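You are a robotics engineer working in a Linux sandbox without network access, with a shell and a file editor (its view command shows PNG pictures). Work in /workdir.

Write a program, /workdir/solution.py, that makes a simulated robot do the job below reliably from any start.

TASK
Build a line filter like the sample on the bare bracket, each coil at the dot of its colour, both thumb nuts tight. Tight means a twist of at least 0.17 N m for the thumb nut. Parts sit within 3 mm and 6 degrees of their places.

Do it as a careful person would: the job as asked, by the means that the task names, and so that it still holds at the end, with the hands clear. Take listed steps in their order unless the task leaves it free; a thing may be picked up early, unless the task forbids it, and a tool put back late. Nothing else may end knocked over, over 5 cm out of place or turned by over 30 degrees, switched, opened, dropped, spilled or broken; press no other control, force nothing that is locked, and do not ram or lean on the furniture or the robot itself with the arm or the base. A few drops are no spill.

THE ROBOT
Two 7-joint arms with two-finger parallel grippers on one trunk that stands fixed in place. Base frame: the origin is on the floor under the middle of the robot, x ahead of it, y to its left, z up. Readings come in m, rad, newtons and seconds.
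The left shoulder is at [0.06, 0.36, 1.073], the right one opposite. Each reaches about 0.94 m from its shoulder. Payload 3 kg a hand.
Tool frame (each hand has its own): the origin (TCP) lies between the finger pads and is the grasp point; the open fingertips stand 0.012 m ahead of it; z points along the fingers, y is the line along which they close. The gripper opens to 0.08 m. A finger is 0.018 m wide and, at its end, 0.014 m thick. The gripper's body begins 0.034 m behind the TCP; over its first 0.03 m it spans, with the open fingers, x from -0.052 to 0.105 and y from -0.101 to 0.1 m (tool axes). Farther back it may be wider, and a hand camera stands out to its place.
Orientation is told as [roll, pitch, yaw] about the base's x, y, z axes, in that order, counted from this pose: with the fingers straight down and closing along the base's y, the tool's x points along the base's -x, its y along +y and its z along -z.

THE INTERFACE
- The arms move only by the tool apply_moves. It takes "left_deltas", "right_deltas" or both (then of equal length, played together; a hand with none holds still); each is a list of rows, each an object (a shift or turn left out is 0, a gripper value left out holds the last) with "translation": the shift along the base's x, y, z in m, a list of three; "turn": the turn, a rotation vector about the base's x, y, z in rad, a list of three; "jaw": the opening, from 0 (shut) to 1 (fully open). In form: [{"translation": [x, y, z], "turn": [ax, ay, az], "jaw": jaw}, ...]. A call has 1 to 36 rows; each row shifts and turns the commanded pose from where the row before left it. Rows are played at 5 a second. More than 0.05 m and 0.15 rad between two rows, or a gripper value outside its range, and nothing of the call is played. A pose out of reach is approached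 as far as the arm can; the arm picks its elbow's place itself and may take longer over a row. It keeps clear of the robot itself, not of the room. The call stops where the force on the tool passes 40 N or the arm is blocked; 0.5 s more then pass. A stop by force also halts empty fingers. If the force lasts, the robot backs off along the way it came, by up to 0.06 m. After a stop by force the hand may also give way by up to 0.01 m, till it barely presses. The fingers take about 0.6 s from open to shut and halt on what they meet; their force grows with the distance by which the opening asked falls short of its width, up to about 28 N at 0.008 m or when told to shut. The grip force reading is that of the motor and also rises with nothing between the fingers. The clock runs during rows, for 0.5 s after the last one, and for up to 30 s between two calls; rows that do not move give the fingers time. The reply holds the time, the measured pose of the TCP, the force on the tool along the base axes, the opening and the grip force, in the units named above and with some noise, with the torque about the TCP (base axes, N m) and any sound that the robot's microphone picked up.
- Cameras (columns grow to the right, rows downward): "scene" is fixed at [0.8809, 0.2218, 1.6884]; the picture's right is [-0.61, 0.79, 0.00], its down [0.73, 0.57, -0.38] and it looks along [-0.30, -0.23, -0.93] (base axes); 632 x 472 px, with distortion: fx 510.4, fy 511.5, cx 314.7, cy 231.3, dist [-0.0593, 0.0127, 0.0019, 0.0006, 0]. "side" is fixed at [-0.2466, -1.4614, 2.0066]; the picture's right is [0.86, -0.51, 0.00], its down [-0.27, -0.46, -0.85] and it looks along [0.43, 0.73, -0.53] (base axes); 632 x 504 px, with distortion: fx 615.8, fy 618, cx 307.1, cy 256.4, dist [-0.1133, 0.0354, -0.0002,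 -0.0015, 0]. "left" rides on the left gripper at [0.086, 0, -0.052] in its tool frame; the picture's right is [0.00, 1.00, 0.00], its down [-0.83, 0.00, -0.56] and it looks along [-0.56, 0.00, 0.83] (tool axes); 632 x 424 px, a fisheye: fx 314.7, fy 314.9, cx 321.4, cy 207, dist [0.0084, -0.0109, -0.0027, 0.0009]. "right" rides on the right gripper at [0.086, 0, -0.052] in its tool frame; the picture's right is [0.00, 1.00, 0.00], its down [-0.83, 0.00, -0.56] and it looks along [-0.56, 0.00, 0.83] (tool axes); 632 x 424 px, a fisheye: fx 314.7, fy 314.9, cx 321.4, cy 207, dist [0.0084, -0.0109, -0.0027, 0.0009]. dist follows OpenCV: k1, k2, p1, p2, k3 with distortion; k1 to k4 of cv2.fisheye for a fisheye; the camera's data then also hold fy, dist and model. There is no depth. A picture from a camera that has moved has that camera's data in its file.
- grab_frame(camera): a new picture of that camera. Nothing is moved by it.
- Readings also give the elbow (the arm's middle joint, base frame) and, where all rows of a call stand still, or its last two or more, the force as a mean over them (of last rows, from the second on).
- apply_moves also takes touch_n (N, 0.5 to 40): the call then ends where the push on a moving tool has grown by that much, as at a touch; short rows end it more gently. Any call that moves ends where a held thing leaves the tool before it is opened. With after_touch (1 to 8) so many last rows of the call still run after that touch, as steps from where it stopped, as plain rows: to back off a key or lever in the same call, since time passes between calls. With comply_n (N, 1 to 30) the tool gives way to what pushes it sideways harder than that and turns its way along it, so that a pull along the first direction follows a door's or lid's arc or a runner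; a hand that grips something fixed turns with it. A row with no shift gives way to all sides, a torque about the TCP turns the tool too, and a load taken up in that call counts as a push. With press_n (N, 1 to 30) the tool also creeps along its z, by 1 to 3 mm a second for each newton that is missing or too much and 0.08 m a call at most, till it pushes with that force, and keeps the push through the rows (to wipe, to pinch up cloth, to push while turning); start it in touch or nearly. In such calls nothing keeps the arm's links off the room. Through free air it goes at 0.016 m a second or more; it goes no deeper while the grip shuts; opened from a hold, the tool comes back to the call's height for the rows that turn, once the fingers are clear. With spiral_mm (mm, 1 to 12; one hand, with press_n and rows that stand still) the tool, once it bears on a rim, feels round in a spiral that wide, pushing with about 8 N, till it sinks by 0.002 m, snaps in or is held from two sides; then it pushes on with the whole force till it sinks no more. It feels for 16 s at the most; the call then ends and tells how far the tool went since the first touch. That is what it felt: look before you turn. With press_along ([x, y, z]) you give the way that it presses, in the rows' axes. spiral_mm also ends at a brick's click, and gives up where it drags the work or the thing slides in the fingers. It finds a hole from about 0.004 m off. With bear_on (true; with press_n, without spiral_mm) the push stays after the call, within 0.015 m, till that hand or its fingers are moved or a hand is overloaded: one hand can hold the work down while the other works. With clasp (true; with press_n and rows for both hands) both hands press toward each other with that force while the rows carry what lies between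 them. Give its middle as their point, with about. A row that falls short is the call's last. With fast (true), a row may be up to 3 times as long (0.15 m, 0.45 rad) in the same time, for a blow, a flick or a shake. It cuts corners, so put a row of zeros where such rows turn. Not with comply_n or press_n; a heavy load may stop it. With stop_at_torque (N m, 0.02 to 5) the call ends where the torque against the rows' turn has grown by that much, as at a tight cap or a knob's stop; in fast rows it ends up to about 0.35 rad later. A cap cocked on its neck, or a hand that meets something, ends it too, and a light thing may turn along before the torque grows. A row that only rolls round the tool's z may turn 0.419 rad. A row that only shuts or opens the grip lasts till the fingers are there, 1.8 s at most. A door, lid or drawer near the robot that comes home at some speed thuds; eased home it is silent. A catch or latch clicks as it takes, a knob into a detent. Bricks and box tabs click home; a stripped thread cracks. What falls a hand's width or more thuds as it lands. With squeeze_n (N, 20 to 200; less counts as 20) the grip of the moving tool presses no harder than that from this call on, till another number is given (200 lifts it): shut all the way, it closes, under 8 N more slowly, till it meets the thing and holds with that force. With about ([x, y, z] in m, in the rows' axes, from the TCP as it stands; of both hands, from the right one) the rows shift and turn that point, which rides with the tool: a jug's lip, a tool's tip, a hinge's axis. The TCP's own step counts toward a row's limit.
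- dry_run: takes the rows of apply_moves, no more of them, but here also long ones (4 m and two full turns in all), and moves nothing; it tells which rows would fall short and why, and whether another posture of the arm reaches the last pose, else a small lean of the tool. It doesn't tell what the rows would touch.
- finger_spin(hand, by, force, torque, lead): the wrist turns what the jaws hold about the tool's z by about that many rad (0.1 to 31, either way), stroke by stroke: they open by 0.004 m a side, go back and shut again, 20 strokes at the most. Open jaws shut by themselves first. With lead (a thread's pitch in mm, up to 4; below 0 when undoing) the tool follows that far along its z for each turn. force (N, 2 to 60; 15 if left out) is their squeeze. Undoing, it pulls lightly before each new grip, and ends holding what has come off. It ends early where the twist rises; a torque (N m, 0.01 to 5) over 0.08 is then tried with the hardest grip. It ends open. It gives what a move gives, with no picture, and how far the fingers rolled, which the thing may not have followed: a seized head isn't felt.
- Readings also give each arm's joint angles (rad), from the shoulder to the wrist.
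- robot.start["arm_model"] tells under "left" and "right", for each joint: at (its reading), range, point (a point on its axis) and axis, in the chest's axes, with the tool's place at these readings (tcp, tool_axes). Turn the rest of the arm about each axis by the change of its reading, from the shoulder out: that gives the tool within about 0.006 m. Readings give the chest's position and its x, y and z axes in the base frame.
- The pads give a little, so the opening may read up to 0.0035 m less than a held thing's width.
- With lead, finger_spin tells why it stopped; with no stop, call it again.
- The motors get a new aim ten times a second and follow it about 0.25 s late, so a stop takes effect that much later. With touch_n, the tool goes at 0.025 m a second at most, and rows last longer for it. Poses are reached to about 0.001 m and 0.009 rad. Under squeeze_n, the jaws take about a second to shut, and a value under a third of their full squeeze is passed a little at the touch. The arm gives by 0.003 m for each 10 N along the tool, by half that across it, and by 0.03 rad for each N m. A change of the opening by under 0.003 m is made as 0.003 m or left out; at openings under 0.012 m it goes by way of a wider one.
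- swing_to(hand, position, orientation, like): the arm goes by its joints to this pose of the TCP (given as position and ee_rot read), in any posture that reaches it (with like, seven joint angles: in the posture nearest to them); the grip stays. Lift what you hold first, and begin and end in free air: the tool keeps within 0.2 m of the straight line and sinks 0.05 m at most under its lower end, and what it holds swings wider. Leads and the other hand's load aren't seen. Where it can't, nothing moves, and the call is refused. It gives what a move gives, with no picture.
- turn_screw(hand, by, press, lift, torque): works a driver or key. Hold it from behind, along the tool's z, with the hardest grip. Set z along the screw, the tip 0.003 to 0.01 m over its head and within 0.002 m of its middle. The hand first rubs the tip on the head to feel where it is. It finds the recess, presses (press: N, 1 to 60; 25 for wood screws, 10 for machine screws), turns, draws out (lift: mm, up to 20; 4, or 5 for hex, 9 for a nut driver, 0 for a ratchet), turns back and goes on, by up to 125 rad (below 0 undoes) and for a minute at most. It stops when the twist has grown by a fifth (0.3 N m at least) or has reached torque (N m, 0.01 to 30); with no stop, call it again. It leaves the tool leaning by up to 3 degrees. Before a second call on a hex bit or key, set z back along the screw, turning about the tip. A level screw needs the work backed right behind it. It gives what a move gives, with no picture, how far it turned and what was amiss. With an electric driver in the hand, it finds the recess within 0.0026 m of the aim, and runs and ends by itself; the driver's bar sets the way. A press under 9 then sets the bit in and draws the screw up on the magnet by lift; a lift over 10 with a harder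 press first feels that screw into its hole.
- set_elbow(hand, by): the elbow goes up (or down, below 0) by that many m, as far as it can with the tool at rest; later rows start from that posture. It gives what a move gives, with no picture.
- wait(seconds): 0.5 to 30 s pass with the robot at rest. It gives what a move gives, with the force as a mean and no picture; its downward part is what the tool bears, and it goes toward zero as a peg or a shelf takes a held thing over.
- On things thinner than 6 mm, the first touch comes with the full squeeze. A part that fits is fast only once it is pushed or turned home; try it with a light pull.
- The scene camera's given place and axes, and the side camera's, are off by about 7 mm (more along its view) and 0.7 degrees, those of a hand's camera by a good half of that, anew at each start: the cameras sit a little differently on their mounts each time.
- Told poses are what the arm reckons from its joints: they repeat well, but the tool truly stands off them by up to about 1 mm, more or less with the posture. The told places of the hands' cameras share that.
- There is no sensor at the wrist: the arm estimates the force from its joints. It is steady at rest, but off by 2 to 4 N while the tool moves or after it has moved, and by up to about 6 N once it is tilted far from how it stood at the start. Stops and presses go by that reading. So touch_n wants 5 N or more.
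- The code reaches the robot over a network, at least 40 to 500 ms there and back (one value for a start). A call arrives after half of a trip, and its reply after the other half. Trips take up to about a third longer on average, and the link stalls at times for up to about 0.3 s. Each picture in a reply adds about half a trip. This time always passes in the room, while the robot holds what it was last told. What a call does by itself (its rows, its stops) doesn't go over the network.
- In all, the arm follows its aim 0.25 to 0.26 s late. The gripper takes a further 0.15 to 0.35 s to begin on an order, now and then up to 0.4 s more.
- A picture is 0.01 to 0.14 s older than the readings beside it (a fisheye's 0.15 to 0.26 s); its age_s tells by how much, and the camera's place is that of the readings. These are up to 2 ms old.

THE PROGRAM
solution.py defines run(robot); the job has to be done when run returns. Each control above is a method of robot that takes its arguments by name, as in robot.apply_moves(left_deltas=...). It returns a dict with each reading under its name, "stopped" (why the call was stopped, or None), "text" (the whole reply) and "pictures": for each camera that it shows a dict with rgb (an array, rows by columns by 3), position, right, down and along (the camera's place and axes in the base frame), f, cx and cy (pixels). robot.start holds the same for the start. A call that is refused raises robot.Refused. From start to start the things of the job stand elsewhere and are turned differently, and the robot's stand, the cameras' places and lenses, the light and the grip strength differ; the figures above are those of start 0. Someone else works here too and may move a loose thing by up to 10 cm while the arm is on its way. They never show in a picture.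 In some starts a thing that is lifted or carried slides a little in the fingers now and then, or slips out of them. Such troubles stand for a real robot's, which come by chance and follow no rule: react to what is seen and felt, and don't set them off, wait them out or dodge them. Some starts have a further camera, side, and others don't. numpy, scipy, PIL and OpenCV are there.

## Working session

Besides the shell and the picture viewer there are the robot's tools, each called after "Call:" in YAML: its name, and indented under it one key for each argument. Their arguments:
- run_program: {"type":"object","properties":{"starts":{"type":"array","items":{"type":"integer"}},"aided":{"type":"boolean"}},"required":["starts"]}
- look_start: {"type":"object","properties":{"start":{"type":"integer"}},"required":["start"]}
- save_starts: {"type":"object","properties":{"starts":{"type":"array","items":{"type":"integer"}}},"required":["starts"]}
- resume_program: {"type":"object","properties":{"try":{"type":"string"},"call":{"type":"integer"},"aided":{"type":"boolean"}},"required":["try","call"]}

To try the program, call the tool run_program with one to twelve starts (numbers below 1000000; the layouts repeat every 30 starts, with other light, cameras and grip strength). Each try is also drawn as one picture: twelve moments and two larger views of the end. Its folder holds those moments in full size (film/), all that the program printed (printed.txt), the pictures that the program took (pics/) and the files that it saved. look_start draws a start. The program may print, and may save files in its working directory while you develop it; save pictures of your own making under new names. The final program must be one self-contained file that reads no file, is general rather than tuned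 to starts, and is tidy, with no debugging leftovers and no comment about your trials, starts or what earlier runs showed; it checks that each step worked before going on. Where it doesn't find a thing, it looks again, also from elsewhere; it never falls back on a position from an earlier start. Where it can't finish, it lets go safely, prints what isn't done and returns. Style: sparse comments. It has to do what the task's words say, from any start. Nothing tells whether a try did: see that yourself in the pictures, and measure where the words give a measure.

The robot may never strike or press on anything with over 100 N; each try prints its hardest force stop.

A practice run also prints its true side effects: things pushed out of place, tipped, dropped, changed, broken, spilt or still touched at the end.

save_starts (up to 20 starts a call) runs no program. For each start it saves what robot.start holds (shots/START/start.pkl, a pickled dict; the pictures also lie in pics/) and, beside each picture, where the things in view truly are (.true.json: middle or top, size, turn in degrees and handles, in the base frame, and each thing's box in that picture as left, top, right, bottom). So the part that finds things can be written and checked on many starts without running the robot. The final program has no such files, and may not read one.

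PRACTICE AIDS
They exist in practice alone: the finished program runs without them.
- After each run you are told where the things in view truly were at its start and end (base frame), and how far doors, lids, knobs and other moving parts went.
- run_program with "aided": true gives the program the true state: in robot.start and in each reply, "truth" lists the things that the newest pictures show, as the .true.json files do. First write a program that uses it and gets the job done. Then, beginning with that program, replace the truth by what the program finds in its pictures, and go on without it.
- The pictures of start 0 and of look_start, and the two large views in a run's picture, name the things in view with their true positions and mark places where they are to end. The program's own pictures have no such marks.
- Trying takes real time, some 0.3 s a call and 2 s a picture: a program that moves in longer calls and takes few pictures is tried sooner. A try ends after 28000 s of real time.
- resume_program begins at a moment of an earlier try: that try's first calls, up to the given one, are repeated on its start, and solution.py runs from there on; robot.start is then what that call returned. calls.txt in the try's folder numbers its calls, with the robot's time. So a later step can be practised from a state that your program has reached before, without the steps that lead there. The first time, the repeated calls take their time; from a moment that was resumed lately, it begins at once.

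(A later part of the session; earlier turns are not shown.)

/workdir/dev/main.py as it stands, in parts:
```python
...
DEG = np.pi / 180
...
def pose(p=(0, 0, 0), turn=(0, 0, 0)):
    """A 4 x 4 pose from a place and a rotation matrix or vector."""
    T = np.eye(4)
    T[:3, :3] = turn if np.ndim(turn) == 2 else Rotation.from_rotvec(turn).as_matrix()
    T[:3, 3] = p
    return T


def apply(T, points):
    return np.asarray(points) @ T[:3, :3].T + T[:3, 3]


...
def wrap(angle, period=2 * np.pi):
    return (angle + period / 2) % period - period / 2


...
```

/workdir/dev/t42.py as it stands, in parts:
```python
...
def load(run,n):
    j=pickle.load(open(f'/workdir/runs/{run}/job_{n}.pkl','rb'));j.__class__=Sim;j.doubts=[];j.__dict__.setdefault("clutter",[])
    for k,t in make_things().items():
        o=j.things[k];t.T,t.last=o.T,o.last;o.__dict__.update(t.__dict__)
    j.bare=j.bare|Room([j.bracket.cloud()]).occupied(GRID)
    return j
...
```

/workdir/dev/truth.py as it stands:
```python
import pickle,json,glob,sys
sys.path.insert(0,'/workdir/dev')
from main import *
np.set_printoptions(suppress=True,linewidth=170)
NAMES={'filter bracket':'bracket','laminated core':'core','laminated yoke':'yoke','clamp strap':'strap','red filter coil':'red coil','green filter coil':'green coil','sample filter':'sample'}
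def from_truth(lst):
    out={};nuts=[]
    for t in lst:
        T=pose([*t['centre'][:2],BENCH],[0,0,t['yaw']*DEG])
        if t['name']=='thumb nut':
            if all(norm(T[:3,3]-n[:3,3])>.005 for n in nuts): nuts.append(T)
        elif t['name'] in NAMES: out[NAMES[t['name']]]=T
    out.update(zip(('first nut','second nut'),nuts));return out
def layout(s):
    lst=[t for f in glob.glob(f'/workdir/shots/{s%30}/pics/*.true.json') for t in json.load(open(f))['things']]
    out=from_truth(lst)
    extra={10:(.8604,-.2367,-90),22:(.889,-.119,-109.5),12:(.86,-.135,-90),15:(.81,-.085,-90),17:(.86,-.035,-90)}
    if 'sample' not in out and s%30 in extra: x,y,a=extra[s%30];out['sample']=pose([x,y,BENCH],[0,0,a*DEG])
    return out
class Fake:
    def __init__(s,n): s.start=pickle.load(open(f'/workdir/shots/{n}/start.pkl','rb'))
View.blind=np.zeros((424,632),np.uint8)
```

Call:
run_program:
  starts: [300,301,303,304,306,308,309,313,314,317,322,325]
  aided: true

```text
start 300: the program ran to its end; ended at 943 s after 330 calls; force stops 0; side effects: none; picture: runs/034_start300/film.png
truly, at the start (base frame, m): filter bracket middle [0.668, 0.128, 0.81], turned 106.0 degrees; laminated core middle [0.703, -0.052, 0.788], turned -56.0 degrees; laminated yoke middle [0.796, 0.231, 0.767], turned 10.0 degrees; clamp strap middle [0.793, 0.064, 0.764], turned -114.0 degrees; red filter coil middle [0.629, -0.015, 0.78], turned 44.0 degrees; green filter coil middle [0.669, 0.342, 0.78], turned 13.0 degrees; thumb nut middle [0.627, -0.082, 0.766], turned 76.0 degrees; thumb nut middle [0.638, -0.168, 0.766], turned 42.0 degrees; sample filter middle [0.811, -0.15, 0.827], turned -89.0 degrees; flat screwdriver middle [0.983, -0.12, 0.772],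 turned 5.0 degrees
truly, at the end (base frame, m): filter bracket middle [0.665, 0.128, 0.81], turned 108.0 degrees; laminated core middle [0.666, 0.128, 0.804], turned -72.0 degrees; laminated yoke middle [0.666, 0.128, 0.839], turned 108.0 degrees; clamp strap middle [0.666, 0.127, 0.845], turned -72.0 degrees; red filter coil middle [0.673, 0.105, 0.81], turned 108.0 degrees; green filter coil middle [0.658, 0.15, 0.81], turned -72.0 degrees; thumb nut middle [0.681, 0.079, 0.856], turned -43.0 degrees; thumb nut middle [0.65, 0.177, 0.856], turned 115.0 degrees
Trouble: the second nut does not lie where and how it was taken to
The filter is built and both nuts are tight.

start 301: the program ran to its end; ended at 756 s after 304 calls; force stops 0; side effects: none; picture: runs/034_start301/film.png
truly, at the start (base frame, m): filter bracket middle [0.606, 0.231, 0.81], turned -103.0 degrees; laminated core middle [0.742, 0.304, 0.788], turned 2.0 degrees; laminated yoke middle [0.648, 0.089, 0.767], turned -55.0 degrees; clamp strap middle [0.738, 0.197, 0.764], turned 126.0 degrees; red filter coil middle [0.57, 0.089, 0.78], turned 73.0 degrees; green filter coil middle [0.719, 0.379, 0.78], turned -5.0 degrees; thumb nut middle [0.6, -0.023, 0.766], turned -125.0 degrees; thumb nut middle [0.666, -0.006, 0.766], turned 62.0 degrees; sample filter middle [0.76, -0.035, 0.827], turned -90.0 degrees
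truly, at the end (base frame, m): filter bracket middle [0.604, 0.231, 0.81], turned -103.0 degrees; laminated core middle [0.603, 0.231, 0.804], turned -103.0 degrees; laminated yoke middle [0.604, 0.231, 0.839], turned -103.0 degrees; clamp strap middle [0.604, 0.231, 0.845], turned 77.0 degrees; red filter coil middle [0.608, 0.255, 0.81], turned -103.0 degrees; green filter coil middle [0.598, 0.208, 0.81], turned -103.0 degrees; thumb nut middle [0.592, 0.181, 0.856], turned 73.0 degrees; thumb nut middle [0.615, 0.28, 0.856], turned -6.0 degrees
The filter is built and both nuts are tight.

start 303: the program ran to its end; ended at 699 s after 275 calls; force stops 0; side effects: none; picture: runs/034_start303/film.png
truly, at the start (base frame, m): filter bracket middle [0.666, 0.238, 0.81], turned -89.0 degrees; laminated core middle [0.829, 0.314, 0.788], turned -101.0 degrees; laminated yoke middle [0.649, -0.119, 0.767], turned 53.0 degrees; clamp strap middle [0.78, 0.135, 0.764], turned -75.0 degrees; red filter coil middle [0.665, 0.07, 0.78], turned -68.0 degrees; green filter coil middle [0.76, 0.24, 0.78], turned -17.0 degrees; thumb nut middle [0.709, 0.002, 0.766], turned -71.0 degrees; thumb nut middle [0.654, -0.014, 0.766], turned 95.0 degrees; sample filter middle [0.806, -0.102, 0.827], turned -94.0 degrees
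truly, at the end (base frame, m): filter bracket middle [0.665, 0.237, 0.81], turned -90.0 degrees; laminated core middle [0.665, 0.237, 0.804], turned -91.0 degrees; laminated yoke middle [0.666, 0.238, 0.839], turned 90.0 degrees; clamp strap middle [0.666, 0.237, 0.845], turned -91.0 degrees; red filter coil middle [0.666, 0.261, 0.81], turned -91.0 degrees; green filter coil middle [0.666, 0.213, 0.81], turned 89.0 degrees; thumb nut middle [0.665, 0.186, 0.856], turned -155.0 degrees; thumb nut middle [0.665, 0.288, 0.856], turned -47.0 degrees
The filter is built and both nuts are tight.

start 304: the program ran to its end; ended at 925 s after 322 calls; force stops 0; side effects: none; picture: runs/034_start304/film.png
truly, at the start (base frame, m): filter bracket middle [0.676, 0.139, 0.81], turned 20.0 degrees; laminated core middle [0.804, 0.094, 0.788], turned 109.0 degrees; laminated yoke middle [0.78, -0.005, 0.767], turned -71.0 degrees; clamp strap middle [0.775, 0.284, 0.764], turned 11.0 degrees; red filter coil middle [0.657, 0.001, 0.78], turned 37.0 degrees; green filter coil middle [0.663, 0.247, 0.78], turned -105.0 degrees; thumb nut middle [0.626, -0.088, 0.766], turned 162.0 degrees; thumb nut middle [0.647, -0.17, 0.766], turned 159.0 degrees; sample filter middle [0.771, -0.152, 0.827], turned -97.0 degrees; choke core middle [0.906, 0.203, 0.778], turned -125.0 degrees; copper coil middle [0.902, 0.19, 0.778], turned -125.0 degrees; copper coil middle [0.916, 0.211, 0.778], turned -125.0 degrees
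truly, at the end (base frame, m): filter bracket middle [0.675, 0.139, 0.81], turned 20.0 degrees; laminated core middle [0.675, 0.139, 0.804], turned -159.0 degrees; laminated yoke middle [0.675, 0.139, 0.839], turned 20.0 degrees; clamp strap middle [0.675, 0.139, 0.845], turned 20.0 degrees; red filter coil middle [0.653, 0.13, 0.81], turned 21.0 degrees; green filter coil middle [0.697, 0.148, 0.81], turned -159.0 degrees; thumb nut middle [0.627, 0.121, 0.856], turned 119.0 degrees; thumb nut middle [0.723, 0.157, 0.856], turned -11.0 degrees
Trouble: the red coil does not lie where and how it was taken to
The filter is built and both nuts are tight.

start 306: the program ran to its end; ended at 725 s after 277 calls; force stops 0; side effects: none; picture: runs/034_start306/film.png
truly, at the start (base frame, m): filter bracket middle [0.677, 0.153, 0.81], turned -89.0 degrees; laminated core middle [0.638, 0.319, 0.788], turned 74.0 degrees; laminated yoke middle [0.806, -0.003, 0.767], turned 119.0 degrees; clamp strap middle [0.801, 0.149, 0.764], turned -90.0 degrees; red filter coil middle [0.656, -0.017, 0.78], turned -110.0 degrees; green filter coil middle [0.708, 0.301, 0.78], turned 9.0 degrees; thumb nut middle [0.619, -0.087, 0.766], turned -129.0 degrees; thumb nut middle [0.733, -0.063, 0.766], turned 75.0 degrees; sample filter middle [0.813, -0.17, 0.827], turned -89.0 degrees; copper coil middle [0.902, 0.19, 0.778], turned -125.0 degrees; choke core middle [0.906, 0.203, 0.778], turned -125.0 degrees; copper coil middle [0.916, 0.211, 0.778], turned -125.0 degrees; copper coil middle [0.915, 0.121, 0.778], turned -70.0 degrees; choke core middle [0.915, 0.108, 0.778], turned -70.0 degrees; steel yoke middle [0.931, 0.185, 0.778], turned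 -125.0 degrees
truly, at the end (base frame, m): filter bracket middle [0.676, 0.154, 0.81], turned -89.0 degrees; laminated core middle [0.676, 0.154, 0.804], turned 92.0 degrees; laminated yoke middle [0.677, 0.154, 0.839], turned 91.0 degrees; clamp strap middle [0.677, 0.153, 0.845], turned -89.0 degrees; red filter coil middle [0.675, 0.178, 0.81], turned -88.0 degrees; green filter coil middle [0.676, 0.13, 0.81], turned -88.0 degrees; thumb nut middle [0.675, 0.205, 0.856], turned -167.0 degrees; thumb nut middle [0.677, 0.103, 0.856], turned -71.0 degrees
The filter is built and both nuts are tight.

start 308: the program ran to its end; ended at 1225 s after 491 calls; force stops 0; side effects: none; picture: runs/034_start308/film.png
truly, at the start (base frame, m): filter bracket middle [0.716, 0.156, 0.81], turned -73.0 degrees; laminated core middle [0.69, 0.32, 0.788], turned -116.0 degrees; laminated yoke middle [0.758, -0.103, 0.767], turned -22.0 degrees; clamp strap middle [0.828, 0.106, 0.764], turned 101.0 degrees; red filter coil middle [0.687, 0.011, 0.78], turned -87.0 degrees; green filter coil middle [0.86, 0.37, 0.78], turned 62.0 degrees; thumb nut middle [0.71, -0.045, 0.766], turned 36.0 degrees; thumb nut middle [0.748, 0.002, 0.766], turned -168.0 degrees; sample filter middle [0.864, -0.101, 0.827], turned -90.0 degrees
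truly, at the end (base frame, m): filter bracket middle [0.714, 0.156, 0.81], turned -73.0 degrees; laminated core middle [0.714, 0.156, 0.804], turned -74.0 degrees; laminated yoke middle [0.714, 0.156, 0.839], turned 107.0 degrees; clamp strap middle [0.714, 0.156, 0.845], turned 107.0 degrees; red filter coil middle [0.708, 0.179, 0.81], turned 106.0 degrees; green filter coil middle [0.721, 0.133, 0.81], turned -74.0 degrees; thumb nut middle [0.7, 0.205, 0.856], turned 58.0 degrees; thumb nut middle [0.729, 0.108, 0.856], turned 169.0 degrees
Trouble: the red coil slipped out of the fingers
Trouble: the strap slipped out of the fingers
Trouble: the strap slipped out of the fingers
Trouble: the strap does not lie where and how it was taken to
The filter is built and both nuts are tight.

start 309: the program ran to its end; ended at 997 s after 367 calls; force stops 0; side effects: none; picture: runs/034_start309/film.png
truly, at the start (base frame, m): filter bracket middle [0.625, 0.043, 0.81], turned 79.0 degrees; laminated core middle [0.691, 0.172, 0.788], turned -23.0 degrees; laminated yoke middle [0.756, -0.091, 0.767], turned 16.0 degrees; clamp strap middle [0.741, 0.005, 0.764], turned -65.0 degrees; red filter coil middle [0.628, -0.099, 0.78], turned -180.0 degrees; green filter coil middle [0.584, 0.201, 0.78], turned 39.0 degrees; thumb nut middle [0.671, -0.152, 0.766], turned -81.0 degrees; thumb nut middle [0.611, -0.178, 0.766], turned -102.0 degrees; choke core middle [0.856, 0.103, 0.778], turned -125.0 degrees; copper coil middle [0.852, 0.09, 0.778], turned -125.0 degrees; copper coil middle [0.866, 0.111, 0.778], turned -125.0 degrees; sample filter middle [0.759, -0.253, 0.827], turned -89.0 degrees; steel yoke middle [0.881, 0.085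, 0.778], turned -125.0 degrees; copper coil middle [0.865, 0.021, 0.778], turned -70.0 degrees; choke core middle [0.865, 0.008, 0.778], turned -70.0 degrees; copper coil middle [0.873, -0.002, 0.778], turned -70.0 degrees
truly, at the end (base frame, m): filter bracket middle [0.625, 0.043, 0.81], turned 80.0 degrees; laminated core middle [0.624, 0.043, 0.804], turned -100.0 degrees; laminated yoke middle [0.624, 0.044, 0.839], turned -100.0 degrees; clamp strap middle [0.624, 0.044, 0.845], turned -100.0 degrees; red filter coil middle [0.62, 0.019, 0.81], turned 80.0 degrees; green filter coil middle [0.628, 0.067, 0.81], turned -100.0 degrees; thumb nut middle [0.615, -0.007, 0.856], turned 61.0 degrees; thumb nut middle [0.634, 0.093, 0.856], turned 73.0 degrees
Trouble: the green coil slipped out of the fingers
The filter is built and both nuts are tight.

start 313: the program ran to its end; ended at 850 s after 331 calls; force stops 0; side effects: none; picture: runs/034_start313/film.png
truly, at the start (base frame, m): filter bracket middle [0.72, 0.211, 0.81], turned 68.0 degrees; laminated core middle [0.883, 0.12, 0.788], turned -89.0 degrees; laminated yoke middle [0.756, -0.098, 0.767], turned 65.0 degrees; clamp strap middle [0.865, 0.233, 0.764], turned -75.0 degrees; red filter coil middle [0.682, 0.062, 0.78], turned -54.0 degrees; green filter coil middle [0.824, 0.342, 0.78], turned 60.0 degrees; thumb nut middle [0.674, -0.003, 0.766], turned -117.0 degrees; thumb nut middle [0.761, -0.02, 0.766], turned -46.0 degrees; sample filter middle [0.86, -0.035, 0.827], turned -90.0 degrees
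truly, at the end (base frame, m): filter bracket middle [0.718, 0.211, 0.81], turned 67.0 degrees; laminated core middle [0.718, 0.211, 0.804], turned -112.0 degrees; laminated yoke middle [0.719, 0.212, 0.839], turned -113.0 degrees; clamp strap middle [0.718, 0.21, 0.845], turned -112.0 degrees; red filter coil middle [0.709, 0.189, 0.81], turned -112.0 degrees; green filter coil middle [0.727, 0.233, 0.81], turned 68.0 degrees; thumb nut middle [0.738, 0.258, 0.856], turned 116.0 degrees; thumb nut middle [0.698, 0.164, 0.856], turned -117.0 degrees
Trouble: the fingers got no good hold on the green coil
The filter is built and both nuts are tight.

start 314: the program ran to its end; ended at 1076 s after 407 calls; force stops 0; side effects: none; picture: runs/034_start314/film.png
truly, at the start (base frame, m): filter bracket middle [0.651, 0.212, 0.81], turned -100.0 degrees; laminated core middle [0.562, 0.288, 0.788], turned -94.0 degrees; laminated yoke middle [0.778, 0.088, 0.767], turned 50.0 degrees; clamp strap middle [0.766, 0.299, 0.764], turned -102.0 degrees; red filter coil middle [0.644, 0.057, 0.78], turned 13.0 degrees; green filter coil middle [0.745, 0.411, 0.78], turned 165.0 degrees; thumb nut middle [0.586, -0.037, 0.766], turned 153.0 degrees; thumb nut middle [0.602, -0.087, 0.766], turned -151.0 degrees; sample filter middle [0.745, -0.042, 0.827], turned -79.0 degrees; mobile phone middle [0.912, -0.206, 0.765], turned -71.0 degrees
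truly, at the end (base frame, m): filter bracket middle [0.649, 0.211, 0.81], turned -101.0 degrees; laminated core middle [0.648, 0.211, 0.804], turned -100.0 degrees; laminated yoke middle [0.649, 0.212, 0.839], turned 79.0 degrees; clamp strap middle [0.65, 0.212, 0.845], turned -101.0 degrees; red filter coil middle [0.653, 0.235, 0.81], turned -100.0 degrees; green filter coil middle [0.645, 0.188, 0.81], turned 80.0 degrees; thumb nut middle [0.639, 0.161, 0.856], turned 114.0 degrees; thumb nut middle [0.658, 0.262, 0.856], turned 119.0 degrees
Trouble: the core slipped out of the fingers
Trouble: the red coil does not lie where and how it was taken to
Trouble: the first nut slipped out of the fingers
The filter is built and both nuts are tight.

start 317: the program ran to its end; ended at 850 s after 331 calls; force stops 0; side effects: none; picture: runs/034_start317/film.png
truly, at the start (base frame, m): filter bracket middle [0.719, 0.228, 0.81], turned -84.0 degrees; laminated core middle [0.703, 0.383, 0.788], turned 107.0 degrees; laminated yoke middle [0.695, -0.089, 0.767], turned 95.0 degrees; clamp strap middle [0.864, 0.187, 0.764], turned 75.0 degrees; red filter coil middle [0.684, 0.095, 0.78], turned -65.0 degrees; green filter coil middle [0.815, 0.295, 0.78], turned -83.0 degrees; thumb nut middle [0.786, 0.114, 0.766], turned -115.0 degrees; thumb nut middle [0.749, 0.028, 0.766], turned -79.0 degrees; sample filter middle [0.854, -0.02, 0.827], turned -85.0 degrees
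truly, at the end (base frame, m): filter bracket middle [0.718, 0.227, 0.81], turned -85.0 degrees; laminated core middle [0.718, 0.227, 0.804], turned 94.0 degrees; laminated yoke middle [0.719, 0.226, 0.839], turned 95.0 degrees; clamp strap middle [0.719, 0.227, 0.845], turned 95.0 degrees; red filter coil middle [0.717, 0.25, 0.81], turned -86.0 degrees; green filter coil middle [0.72, 0.203, 0.81], turned 94.0 degrees; thumb nut middle [0.722, 0.176, 0.856], turned -86.0 degrees; thumb nut middle [0.714, 0.278, 0.856], turned -145.0 degrees
Trouble: the strap does not lie where and how it was taken to
The filter is built and both nuts are tight.

start 322: the program ran to its end; ended at 1133 s after 564 calls; force stops 0; side effects: none; picture: runs/034_start322/film.png
truly, at the start (base frame, m): filter bracket middle [0.747, 0.044, 0.81], turned 95.0 degrees; laminated core middle [0.732, 0.312, 0.788], turned -72.0 degrees; laminated yoke middle [0.765, -0.243, 0.767], turned 177.0 degrees; clamp strap middle [0.884, 0.028, 0.764], turned -173.0 degrees; red filter coil middle [0.755, -0.09, 0.78], turned -90.0 degrees; green filter coil middle [0.779, 0.196, 0.78], turned 3.0 degrees; thumb nut middle [0.722, -0.141, 0.766], turned -117.0 degrees; thumb nut middle [0.791, -0.18, 0.766], turned -7.0 degrees
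truly, at the end (base frame, m): filter bracket middle [0.747, 0.043, 0.81], turned 93.0 degrees; laminated core middle [0.747, 0.043, 0.804], turned -86.0 degrees; laminated yoke middle [0.747, 0.043, 0.839], turned -87.0 degrees; clamp strap middle [0.747, 0.043, 0.845], turned 93.0 degrees; red filter coil middle [0.748, 0.019, 0.81], turned -86.0 degrees; green filter coil middle [0.746, 0.067, 0.81], turned -86.0 degrees; thumb nut middle [0.749, -0.008, 0.856], turned 14.0 degrees; thumb nut middle [0.744, 0.094, 0.856], turned -27.0 degrees
Trouble: the first nut is not tight
The filter is built and both nuts are tight.

start 325: the program ran to its end; ended at 1102 s after 430 calls; force stops 0; side effects: none; picture: runs/034_start325/film.png
truly, at the start (base frame, m): filter bracket middle [0.729, 0.111, 0.81], turned 81.0 degrees; laminated core middle [0.693, 0.287, 0.788], turned -147.0 degrees; laminated yoke middle [0.829, 0.187, 0.767], turned -109.0 degrees; clamp strap middle [0.856, 0.062, 0.764], turned 96.0 degrees; red filter coil middle [0.736, -0.029, 0.78], turned -21.0 degrees; green filter coil middle [0.768, 0.265, 0.78], turned 128.0 degrees; thumb nut middle [0.724, -0.112, 0.766], turned -52.0 degrees; thumb nut middle [0.743, -0.196, 0.766], turned 156.0 degrees; sample filter middle [0.851, -0.164, 0.827], turned -97.0 degrees
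truly, at the end (base frame, m): filter bracket middle [0.727, 0.11, 0.81], turned 82.0 degrees; laminated core middle [0.727, 0.11, 0.804], turned -97.0 degrees; laminated yoke middle [0.727, 0.11, 0.839], turned -98.0 degrees; clamp strap middle [0.727, 0.11, 0.845], turned 82.0 degrees; red filter coil middle [0.724, 0.086, 0.81], turned -97.0 degrees; green filter coil middle [0.73, 0.134, 0.81], turned 83.0 degrees; thumb nut middle [0.72, 0.059, 0.856], turned -83.0 degrees; thumb nut middle [0.734, 0.16, 0.856], turned 51.0 degrees
Trouble: the fingers got no good hold on the strap
Trouble: the strap slipped out of the fingers
Trouble: the second nut slipped out of the fingers
The filter is built and both nuts are tight.
```

```bash
cd /workdir/dev; python3 su.py 034; grep -n -A60 'PICK first nut' ../runs/034_start322/trace.txt | cut -c1-200 | head -90
```

```text
== 034_start300
[77] green coil l c0.0 low! low! low! #16load[0.3,-0.1,1.9,0.1,0.0,-0.1,0.77] IN
[141] strap l c3.6 at50,0,14, w29 L0 T0 o41 #22load[1.2,0.5,1.6,0.1,0.2,-0.5,0.6] IN
[232] second nut l c0.8 #31F [236]!!the second nut does not lie where and how it was taken to
== 034_start301
[71] green coil l c0.0 low! low! low! #16load[-0.3,-0.1,9.3,0.2,-0.5,0.1,0.8] IN
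[140] strap l c0.3 #22load[-0.5,0.0,2.7,-0.0,-1.0,-0.1,0.69] IN
== 034_start303
[121] strap l c0.3 #21load[-0.2,0.3,-0.4,-3.3,-0.6,-0.2,0.73] IN
== 034_start304
[51] red coil l c0.0 #11F [54]!!the red coil does not lie where and how it was taken to
[85] red coil l c0.4 DOWN(L0 tip0 up1)
== 034_start306
[26] strap l c0.1 DOWN(L0 tip0 up1)
[110] yoke l c2.1 at18,-0,15, w22 L10 T0 o34 IN
[217] second nut l c0.4 #32load[0.1,-0.4,-0.4,1.7,-0.0,0.0,0.73] IN tw.27
== 034_start308
[51] red coil l c0.0 [60]!!the red coil slipped out of the fingers {T coil:[670 19 781]up[0  1 0]} T:red coil [0.682 0.035 0.78] -36.0 90 [0.76 0.8]
[90] red coil l c3.6 at-0,15,4, w32 L30 T0 o44 DOWN(L60 tip0 up1)
[103] red coil l c0.0 #22load[0.0,-0.0,4.4,-0.1,1.6,-0.0,0.77] IN
[151] yoke r c0.0 DOWN(L0 tip0 up1)
[192] strap l c4.9 at-26,-0,15, w29 L5 T2 o80 [202]!!the strap slipped out of the fingers {T strap:[843 103 769]up[ 0 0 -1]} T:yoke [0.716 0.156 0.839] 107.0 0 [0.832 0.846] T:strap [0.843 0.1 0.764] 105.0 180 [0.76 0.769]
[233] strap l c5.6 at26,-0,-6, w29 L15 T0 o80 DOWN(L15 tip0 up-1)
[247] strap l c6.5 at26,0,-7, w29 L45 T0 o41 DOWN(L60 tip75 up1) [256]!!the strap slipped out of the fingers {T strap:[879 207 769]up[ 0 0 -1]} T:strap [0.879 0.206 0.764] -158.0 180 [0.76 0.769]
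[287] strap l c2.7 at26,-0,-6, w29 L10 T0 o41 DOWN(L10 tip0 up-1)
[300] strap l c5.9 at26,0,-7, w29 L45 T0 o41 DOWN(L60 tip75 up1)
[313] strap l c0.3 #52F [316]!!the strap does not lie where and how it was taken to
== 034_start309
[26] core l c0.8.. #10load[-4.0,0.2,3.1,-0.1,-5.1,0.1,0.8] IN
[66] red coil r c0.0 DOWN(L0 tip0 up1)
[105] green coil l c0.4 [114]!!the green coil slipped out of the fingers
[167] yoke r c0.5 DOWN(L0 tip0 up1)
[211] strap l c0.3 #33load[-0.2,-0.2,0.9,4.3,0.1,-0.2,0.7] IN
== 034_start313
[26] core l c7.1 at23,0,52, w22 L0 T20 o48 IN
[71] green coil l c0.0 [78]!!the fingers got no good hold on the green coil
[109] green coil l c2.8 at-12,0,36, w40 L5 T4 o55 IN
[132] yoke r c0.0 DOWN(L0 tip0 up1)
[173] strap l c5.0 at50,-0,14, w29 L0 T0 o41 IN
== 034_start314
[26] core l c0.8 [34]!!the core slipped out of the fingers
[64] core l c0.8.. #19load[3.9,0.1,2.1,-0.1,4.3,0.1,0.89] IN
[105] red coil l c1.8 at-12,0,36, w40 L0 T0 o52 #21F [108]!!the red coil does not lie where and how it was taken to
[238] first nut l c0.4 [247]!!the first nut slipped out of the fingers
== 034_start317
[26] strap l c3.2 at0,-0,14, w29 L0 T2 o80 DOWN(L0 tip0 up1)
[88] green coil l c0.6 DOWN(L0 tip0 up1)
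[153] strap l c0.3 #22F [156]!!the strap does not lie where and how it was taken to T:yoke [0.719 0.227 0.839] 96.0 0 [0.832 0.846]
== 034_start322
[26] strap l c6.2 at-50,0,15, w29 L15 T0 o80 DOWN(L15 tip0 up1)
[170] first nut r c0.4 IN tw.18 tw.16 tw.20 tw.23 [328]!!the first nut is not tight T:nut [0.751 -0.008 0.856] 20.0 0 [0.849 0.862] tw.19 tw.31
[419] second nut r c0.8 DOWN(L0 tip0 up1)
== 034_start325
[26] strap l c6.6 at26,-0,16, w29 L20 T2 o80 [34]!!the fingers got no good hold on the strap
[87] red coil l c0.2 low! low! low! #22load[1.6,-0.2,2.1,0.2,1.8,0.1,0.82] IN
[128] green coil l c0.0 #25load[0.6,0.1,4.5,-0.2,0.5,0.1,0.82] IN
[175] strap r c5.3 at-50,0,15, w29 L15 T0 o41 [185]!!the strap slipped out of the fingers T:yoke [0.727 0.11 0.839] -98.0 0 [0.832 0.846]
[215] strap r c5.3 at-50,0,15, w29 L15 T0 o41 IN
[298] second nut r c0.4 DOWN(L0 tip0 up1)
[311] second nut l c0.9 [322]!!the second nut slipped out of the fingers
59:[170 319s] PICK first nut right cost 0.4 at [ 0.  0. 14.] w 0.024 lean 0 tilt 0 open 36 from [ 0.722 -0.141  0.76 ]
60-[175 332s]   #24 refit first nut True [-0.4  0.3  0.2][0. 0. 0.] [ 0.89 79.  ] 
61-[180 339s]   gap 0.0219
62-[183 346s]   #25 load [-0.2 -0.   0.1] [-0.   0.4  0. ] [ 0.79 55.  ]
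63-[183 346s]   #25 refit bracket True [ 0.8 -0.3 -0.3][-0.  0. -0.] [  0.69 257.  ] 
64-[185 349s]     feel_in free [ 0.   1.3 13.7]
65-[190 355s]     feel_in free [0.2 0.  8.9]
66-[198 365s]     feel_in free [ 0.  -0.2  6. ]
67-[199 366s]     lower free [ 0.   0.  -0.4]
68-[202 368s]   #26 refit first nut True [-0.3  0.8 -0.1][0. 0. 0.] [ 0.81 79.  ] inB [-52.   -0.   94.1][ 0.  0. 75.]
69-[204 431s]     finger_spin fingers rolled: 19.199 strokes: 7
70-[206 432s]   #27 refit first nut True [0.1 0.3 0.1][-0. -0. -0.] [ 0.79 79.  ] inB [-52.3   0.1  91.7][-0. -0. 75.]
71-[208 501s]     finger_spin fingers rolled: 18.85 strokes: 7
72-[210 503s]   #28 refit first nut True [ 0.2  0.3 -0.4][-0. -0. -0.] [ 0.81 79.  ] inB [-52.6   0.4  89. ][-0. -0. 75.]
73-[212 523s] STOP finger_spin the twist at the wrist rose to the torque asked for
74-[212 523s]     finger_spin fingers rolled: 0.035 strokes: 2
75-[214 524s]   #29 refit first nut True [-0.1 -0.1  0.2][ 0.  0. -0.] [ 0.81 79.  ] inB [-52.5   0.3  89.2][ 0.  0. 75.]
76-[220 530s]   #30 refit first nut True [ 0.3 -0.  -0.2][0. 0. 0.] [ 0.82 78.  ] inB [-52.4   0.6  89. ][ 0.  0. 75.]
77-[244 551s]   TWIST 0.184
78-[247 555s]   #31 refit first nut True [-0.2  0.3  0.2][ 0.  0. -0.] [ 0.81 78.  ] inB [-52.7   0.5  89.2][ 0.  0. 75.]
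79-[272 577s]   TWIST 0.169
80-[275 581s]   #32 refit first nut True [ 0.  -0.2 -0.1][ 0.  0. -0.] [ 0.82 78.  ] inB [-52.5   0.4  89.1][ 0.  0. 75.]
81-[301 604s]   TWIST 0.209
82-[304 608s]   #33 refit first nut True [ 0.1 -0.   0.1][ 0.  0. -0.] [ 0.81 78.  ] inB [-52.5   0.5  89.2][ 0.  0. 75.]
83-[328 629s]   TWIST 0.235
84-[328 629s] TROUBLE the first nut is not tight
85-[358 683s] LOCATE True 7s cpu [(True, np.float64(0.7602)), (True, np.float64(0.7603))] -1.0 sample:[888, -117, 760] bracket:[747, 43, 760] first nut:[751, -8, 849] second nut:[792, -180, 760]
86-[358 683s]    TRUTH thumb nut [0.751, -0.008, 0.856] 20.0 0 [0.849, 0.862]
87-[361 697s]   #42 refit first nut True [-0.1  0.1 -0.1][ 0.  0. -0.] [ 0.8 79. ] inB [-51.2   0.   89. ][ 0.   0.  75.2]
88-[364 702s]   #43 refit first nut True [0.1 0.  0.3][0. 0. 0.] [ 0.79 79.  ] inB [-51.2   0.1  89.3][ 0.   0.  75.2]
89-[368 768s] STOP finger_spin the twist at the wrist rose to the torque asked for
90-[368 768s]     finger_spin fingers rolled: 13.596 strokes: 8
91-[370 769s]   #44 refit first nut True [1.9 1.4 1.6][0. 0. 0.] [ 0.82 79.  ] inB [-52.1   2.3  89.2][ 0.   0.  75.2]
92-[376 774s]   #45 refit first nut True [-0.1 -0.1 -0.1][ 0.  0. -0.] [ 0.78 78.  ] inB [-52.1   2.1  89.1][ 0.   0.  75.2]
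93-[400 795s]   TWIST 0.197
94-[403 800s]   #46 refit first nut True [ 0.1 -0.  -0.1][0. 0. 0.] [ 0.82 78.  ] inB [-52.    2.2  89. ][ 0.   0.  75.2]
95-[418 813s]   TWIST 0.314
96-[419 815s] PICK second nut right cost 0.8 at [ 0.  0. 14.] w 0.024 lean 0 tilt 0 open 36 from [ 0.792 -0.18   0.76 ]
97-[423 824s]   #47 refit second nut True [-0.4  0.1  0.3][ 0.  0. -0.] [ 0.89 78.  ] 
98-[428 832s]   gap 0.0219
99-[428 832s] SETDOWN second nut L0 tip0 up1 [ 704. -100.  760.][ 0.  0. 48.]
100-[431 840s]     set_down stop [ 0.7 -0.1  0.6]
101-[433 843s] PICK second nut left cost 1.0 at [-0.  0. 14.] w 0.024 lean 0 tilt 0 open 36 from [ 0.704 -0.1    0.76 ]
102-[438 855s]   #48 refit second nut True [-0.3 -0.6  0.2][-0. -0. -0.] [ 0.85 79.  ] 
103-[443 863s]   gap 0.023
104-[446 867s]   #49 load [ 0.1 -0.1  0. ] [-0.2  0.2  0. ] [ 0.79 55.  ]
105-[446 867s]   #49 refit bracket True [-1.2 -0.3  0.1][ 0.   0.  -2.3] [  0.61 268.  ] 
106-[448 870s]     feel_in free [-0.1  1.1 11.6]
107-[451 874s]     feel_in stop [-0.3  0.1  5. ]
108-[452 875s]     lower free [ 0.   0.  -0.5]
109-[455 877s]   #50 refit second nut True [-0.2  0.1 -0.3][ 0. -0. -0.] [ 0.83 79.  ] inB [51.2  0.3 93.9][  0.  -0. -75.]
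110-[459 942s]     finger_spin fingers rolled: 17.802 strokes: 7
111-[461 943s]   #51 refit second nut True [0.1 0.4 0.1][-0. -0. -0.] [ 0.81 79.  ] inB [51.6  0.2 91.7][ -0.   0. -75.]
112-[465 1016s]     finger_spin fingers rolled: 18.675 strokes: 7
113-[467 1017s]   #52 refit second nut True [-0.2  0.2 -0.3][-0. -0. -0.] [ 0.78 78.  ] inB [51.7  0.5 89.1][ -0.   0. -75.]
114-[471 1042s] STOP finger_spin the twist at the wrist rose to the torque asked for
115-[471 1042s]     finger_spin fingers rolled: 1.117 strokes: 3
116-[473 1043s]   #53 refit second nut True [ 0.3 -0.   0.5][ 0. -0.  0.] [ 0.82 79.  ] inB [51.8  0.2 89.4][ -0.  -0. -75.]
117-[481 1053s]   #54 refit second nut True [-0.1 -0.3 -0.1][ 0.  0. -0.] [ 0.8 78. ] inB [51.5  0.2 89.3][ -0.   0. -75.]
118-[507 1076s]   TWIST 0.113
119-[510 1080s]   #55 refit second nut True [-0.1  0.  -0. ][ 0.  0. -0.] [ 0.8 78. ] inB [51.5  0.3 89.3][  0.   0. -75.]
```

```bash
cd /workdir/dev; tail -n 8 ../runs/034_start322/trace.txt | cut -c1-200; ls ../runs/034_start322 | head -30; sed -n 220,246p ../runs/034_start322/calls.txt | cut -c1-260; grep -h TWIST ../runs/03[034]_start[123]*/trace.txt | awk '{printf "%s ",$NF}'; echo; for d in ../runs/03[034]_start[123]*; do echo -n "$(basename $d | cut -c10-): "; grep -E 'TWIST|PICK .* nut' $d/trace.txt | awk '/PICK/{printf "| %s ",substr($6,1,1)} /TWIST/{printf "%s ",$NF}'; echo; done
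```

```text
[471 1042s]     finger_spin fingers rolled: 1.117 strokes: 3
[473 1043s]   #53 refit second nut True [ 0.3 -0.   0.5][ 0. -0.  0.] [ 0.82 79.  ] inB [51.8  0.2 89.4][ -0.  -0. -75.]
[481 1053s]   #54 refit second nut True [-0.1 -0.3 -0.1][ 0.  0. -0.] [ 0.8 78. ] inB [51.5  0.2 89.3][ -0.   0. -75.]
[507 1076s]   TWIST 0.113
[510 1080s]   #55 refit second nut True [-0.1  0.  -0. ][ 0.  0. -0.] [ 0.8 78. ] inB [51.5  0.3 89.3][  0.   0. -75.]
[534 1101s]   TWIST 0.143
[537 1105s]   #56 refit second nut True [-0.1  0.2  0. ][0. 0. 0.] [ 0.8 78. ] inB [51.7  0.5 89.3][  0.   0. -75.]
[559 1124s]   TWIST 0.288
calls.txt
film
film.png
job_118.pkl
job_145.pkl
job_170.pkl
job_26.pkl
job_358.pkl
job_40.pkl
job_419.pkl
job_433.pkl
job_66.pkl
job_90.pkl
log.pkl
pics
printed.txt
solution.py
trace.txt
220 530.0 s grab_frame
221 531.0 s apply_moves
222 531.9 s apply_moves
223 532.7 s apply_moves
224 533.5 s apply_moves
225 534.4 s apply_moves
226 535.2 s apply_moves
227 536.0 s apply_moves
228 536.9 s apply_moves
229 538.1 s apply_moves
230 538.9 s apply_moves
231 539.8 s apply_moves
232 540.6 s apply_moves
233 541.4 s apply_moves
234 542.2 s apply_moves
235 543.1 s apply_moves
236 543.9 s apply_moves
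237 544.7 s apply_moves
238 545.5 s apply_moves
239 546.4 s apply_moves
240 547.2 s apply_moves
241 548.0 s apply_moves
242 548.9 s apply_moves
243 549.7 s apply_moves
244 550.9 s apply_moves
245 554.0 s apply_moves
246 555.2 s wait
0.379 0.34 0.196 0.274 0.203 0.214 0.28 0.302 0.341 0.273 0.273 0.273 0.246 0.293 0.336 0.336 0.322 0.324 0.273 0.314 0.271 0.343 0.32 0.271 0.276 0.307 0.266 0.275 0.323 0.309 0.316 0.266 0.238 0.498 0.279 0.279 0.196 0.165 0.227 0.252 0.305 0.244 0.395 0.422 0.404 0.369 0.341 0.303 0.291 0.243 0.32 0.303 0.272 0.277 0.465 0.323 0.369 0.277 0.283 0.297 0.328 0.321 0.27 0.309 0.184 0.169 0.209 0.235 0.197 0.314 0.113 0.143 0.288 0.28 0.244 
130: | r | r 0.379 | r | l 0.34 
131: 
136: | l 0.196 0.274 | r | r 0.203 0.214 0.28 
138: | r | l 0.302 | r 0.341 
139: | r 0.273 | l 0.273 
140: | r 0.273 | r | l 0.246 
141: | r 0.293 | r 0.336 
143: | l 0.336 | r 0.322 
144: | r 0.324 | r 0.273 
146: | r 0.314 | l | l 0.271 
148: | r 0.343 | l 0.32 
149: | r 0.271 | r 0.276 
212: | r 0.307 | l 0.266 
215: | r 0.275 | l | l | l 0.323 
217: | r 0.309 | r 0.316 
222: | r 0.266 | l 0.238 
225: | l 0.498 | l 0.279 
233: | l 0.279 | r 0.196 0.165 0.227 0.252 
237: | r 0.305 | r | l 0.244 
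239: | r 0.395 | r 0.422 
300: | r 0.404 | l | r 0.369 
301: | l 0.341 | r 0.303 
303: | l 0.291 | l 0.243 
304: | l 0.32 | l 0.303 
306: | r 0.272 | l 0.277 
308: | l 0.465 | l 0.323 
309: | r 0.369 | r 0.277 
313: | l 0.283 | l 0.297 
314: | l | l 0.328 | l 0.321 
317: | l 0.27 | l 0.309 
322: | r 0.184 0.169 0.209 0.235 0.197 0.314 | r | l 0.113 0.143 0.288 
325: | r 0.28 | r | l | l 0.244 
```

```bash
cd /workdir/dev; cat > t57.py <<'E'
from truth import *;import re
for run in sorted(glob.glob('/workdir/runs/03[034]_start[123]*')):
    L=pickle.load(open(run+'/log.pkl','rb'))['log'];out='';last={}
    ev=[]
    for l in open(run+'/trace.txt'):
        m=re.match(r'\[(\d+) ',l)
        if not m: continue
        n=int(m[1])
        if 'TWIST' in l: ev.append((n,'tw'+l.split()[-1][1:4]))
        if 'fingers rolled' in l: ev.append((n,'spin%.1f'%float(l.split()[5])))
    nuts={}
    for e in L:
        if not e['truth']: continue
        b=[t for t in e['truth'] if t['name']=='filter bracket']
        for t in e['truth']:
            if t['name']=='thumb nut' and t['centre'][2]>.85 and b:
                T=pose(b[0]['centre'],[0,0,b[0]['yaw']*DEG]);k=np.sign(apply(inv(T),t['centre'])[0])
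                y=t['yaw']-b[0]['yaw']
                if k not in last or abs(wrap(y-last[k],360))>2.5: ev.append((e['n']+.5,f'{"A" if k<0 else "B"}{wrap(last.get(k,y)-y,360):+.0f}'));last[k]=y
    print(run[-3:],' '.join(s for _,s in sorted(ev)))
E
python3 t57.py
```

```text
130 B+0 spin17.3 B-89 spin15.7 B-180 spin5.2 B-59 tw.37 B+9 A+0 spin16.9 A-103 spin15.7 A-172 spin5.2 A-54 tw.34
131 
136 B+0 spin20.8 B+110 spin17.3 B-78 tw.19 B+4 tw.27 A+0 spin18.7 A-16 spin15.7 A+168 spin4.3 A-120 tw.20 A+4 tw.21 tw.28
138 A+0 spin20.2 A+82 spin15.5 A+170 spin3.9 A+136 tw.30 A+7 B+0 spin20.6 B+96 spin15.5 B+167 spin2.6 B+127 tw.34
139 B+0 B+9 spin19.5 B+51 spin18.3 B-17 tw.27 A+0 A+9 spin19.2 A+22 spin18.2 tw.27
140 B+0 spin19.4 B+29 spin15.7 B+178 spin4.2 B-130 tw.27 A+0 spin18.7 A-10 spin18.9 spin0.4 A+36 tw.24
141 A+0 spin19.4 A+41 spin15.7 A-180 spin2.5 A+168 tw.29 A+6 B+0 spin16.8 B-119 spin15.7 B-179 spin5.7 B-35 tw.33
143 A+0 A+9 spin19.0 A+10 spin15.7 A-178 spin3.2 A-167 tw.33 A+5 B+0 spin20.1 B+80 spin15.9 B-170 spin2.3 B+120 tw.32
144 A+0 spin18.3 A-45 spin15.7 A-180 spin4.3 A-106 tw.32 A+14 B+0 spin18.3 B-30 spin15.7 B-179 spin5.5 B-127 tw.27
146 B+0 spin16.4 B-154 spin15.5 B+171 spin6.4 B+10 tw.31 B+13 A+0 A+21 spin16.8 A-119 spin15.7 A-180 spin5.7 A-29 tw.27
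148 B+0 spin19.9 B+60 spin15.7 B-179 spin2.6 B+146 tw.34 B+8 A+0 spin16.8 A-133 spin15.7 A-179 spin5.7 A-17 tw.32
149 A+0 spin17.6 A-58 spin15.7 A-180 spin4.9 A-92 tw.27 A+4 B+0 spin20.6 B+99 spin15.7 B-179 spin2.4 B+112 tw.27
212 B+0 spin19.4 B+33 spin15.5 B-179 spin2.6 B+175 tw.30 B+12 A+0 A-3 spin19.0 A+4 spin15.7 A-180 spin7.6 A-148 tw.26
215 B+0 spin17.1 B-100 spin15.5 B+170 spin5.4 B-40 tw.27 B+5 A+0 spin16.8 A-120 spin15.7 A-180 spin5.7 A-30 tw.32
217 B+0 spin18.2 B-39 spin15.7 B-179 spin4.3 B-113 tw.30 B+12 A+0 spin17.6 A-67 spin15.7 A-170 spin4.8 A-94 tw.31
222 B+0 spin17.5 B-78 spin15.7 B-179 spin5.2 B-74 tw.26 B+3 A+0 A+3 spin16.9 A-107 spin15.7 A-175 spin5.2 A-46 tw.23
225 A+0 spin20.8 A+100 spin15.7 A-177 spin1.8 A+110 tw.49 A+6 B+0 spin18.3 B-43 spin15.5 B+170 spin4.8 B-95 tw.27
233 A+0 spin20.1 A+72 spin18.3 A-36 tw.27 B+0 B+10 spin20.2 B+80 spin18.0 B-47 tw.19 tw.16 B+3 tw.22 tw.25
237 A+0 spin19.5 A+40 spin18.3 A-6 tw.30 A+3 B+0 spin17.1 B-116 spin18.9 spin2.6 B+147 tw.24
239 A+0 spin16.9 A-122 spin15.7 A-180 spin6.4 A+29 tw.39 A+6 B+0 spin17.1 B-99 spin15.7 B-180 spin5.3 B-49 tw.42
300 A+0 spin16.4 A-138 spin15.7 A-180 spin5.8 A-10 tw.40 A+8 B+0 spin17.8 B-63 spin15.7 B+164 spin4.9 B-74 tw.36
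301 A+0 spin19.5 A+39 spin15.7 A+178 spin3.2 A+177 tw.34 A+6 B+0 spin16.8 B-109 spin15.5 B+170 spin5.7 B-29 tw.30
303 A+0 spin18.2 A-28 spin15.7 A-179 spin4.3 A-124 tw.29 A+6 B+0 spin18.3 B-32 spin15.7 B-180 spin4.5 B-116 tw.24
304 A+0 spin20.1 A+72 spin15.7 A-180 spin2.6 A+140 tw.32 A+14 B+0 spin16.8 B-119 spin15.7 B-179 spin5.6 B-29 tw.30
306 B+0 spin16.8 B-120 spin15.7 B-180 spin5.7 B-29 tw.27 B+4 A+0 spin19.9 A+46 spin15.5 A+170 spin2.6 A+175 tw.27
308 A+0 spin19.5 A+40 spin15.7 A-179 spin2.6 A+170 tw.46 A+11 B+0 spin19.5 B+40 spin15.7 B-178 spin3.3 B+171 tw.32
309 A+0 spin19.5 A+41 spin15.7 A-180 spin2.6 A+170 tw.36 A+10 B+0 spin16.6 B-130 spin15.7 B+179 spin5.7 B-22 tw.27
313 A+0 spin19.7 A+52 spin15.7 A-180 spin2.6 A+163 tw.28 A+8 B+0 spin16.9 B-109 spin15.5 B+168 spin5.7 B-26 tw.29
314 A+0 spin18.5 A-31 spin15.7 A-179 spin4.3 A-117 tw.32 A+13 B+0 spin18.7 B-12 spin15.7 B+177 spin4.5 B-134 tw.32
317 A+0 spin19.2 A+9 spin15.7 A-179 spin3.2 A-160 tw.27 A+11 B+0 spin19.4 B+31 spin15.7 B-179 spin2.6 B+177 tw.30
322 A+0 spin19.2 A+18 spin18.9 spin0.0 A+10 tw.18 A+4 tw.16 tw.20 A+3 tw.23 spin13.6 A+4 tw.19 tw.31 B+0 B+3 spin17.8 B-45 spin18.7 B-10 spin1.1 B+89 tw.11 tw.14 tw.28
325 A+0 spin18.0 A-43 spin15.7 A-171 spin4.3 A-117 tw.28 A+8 B+0 spin16.6 B-122 spin15.7 B-170 spin5.8 B-38 tw.24
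```

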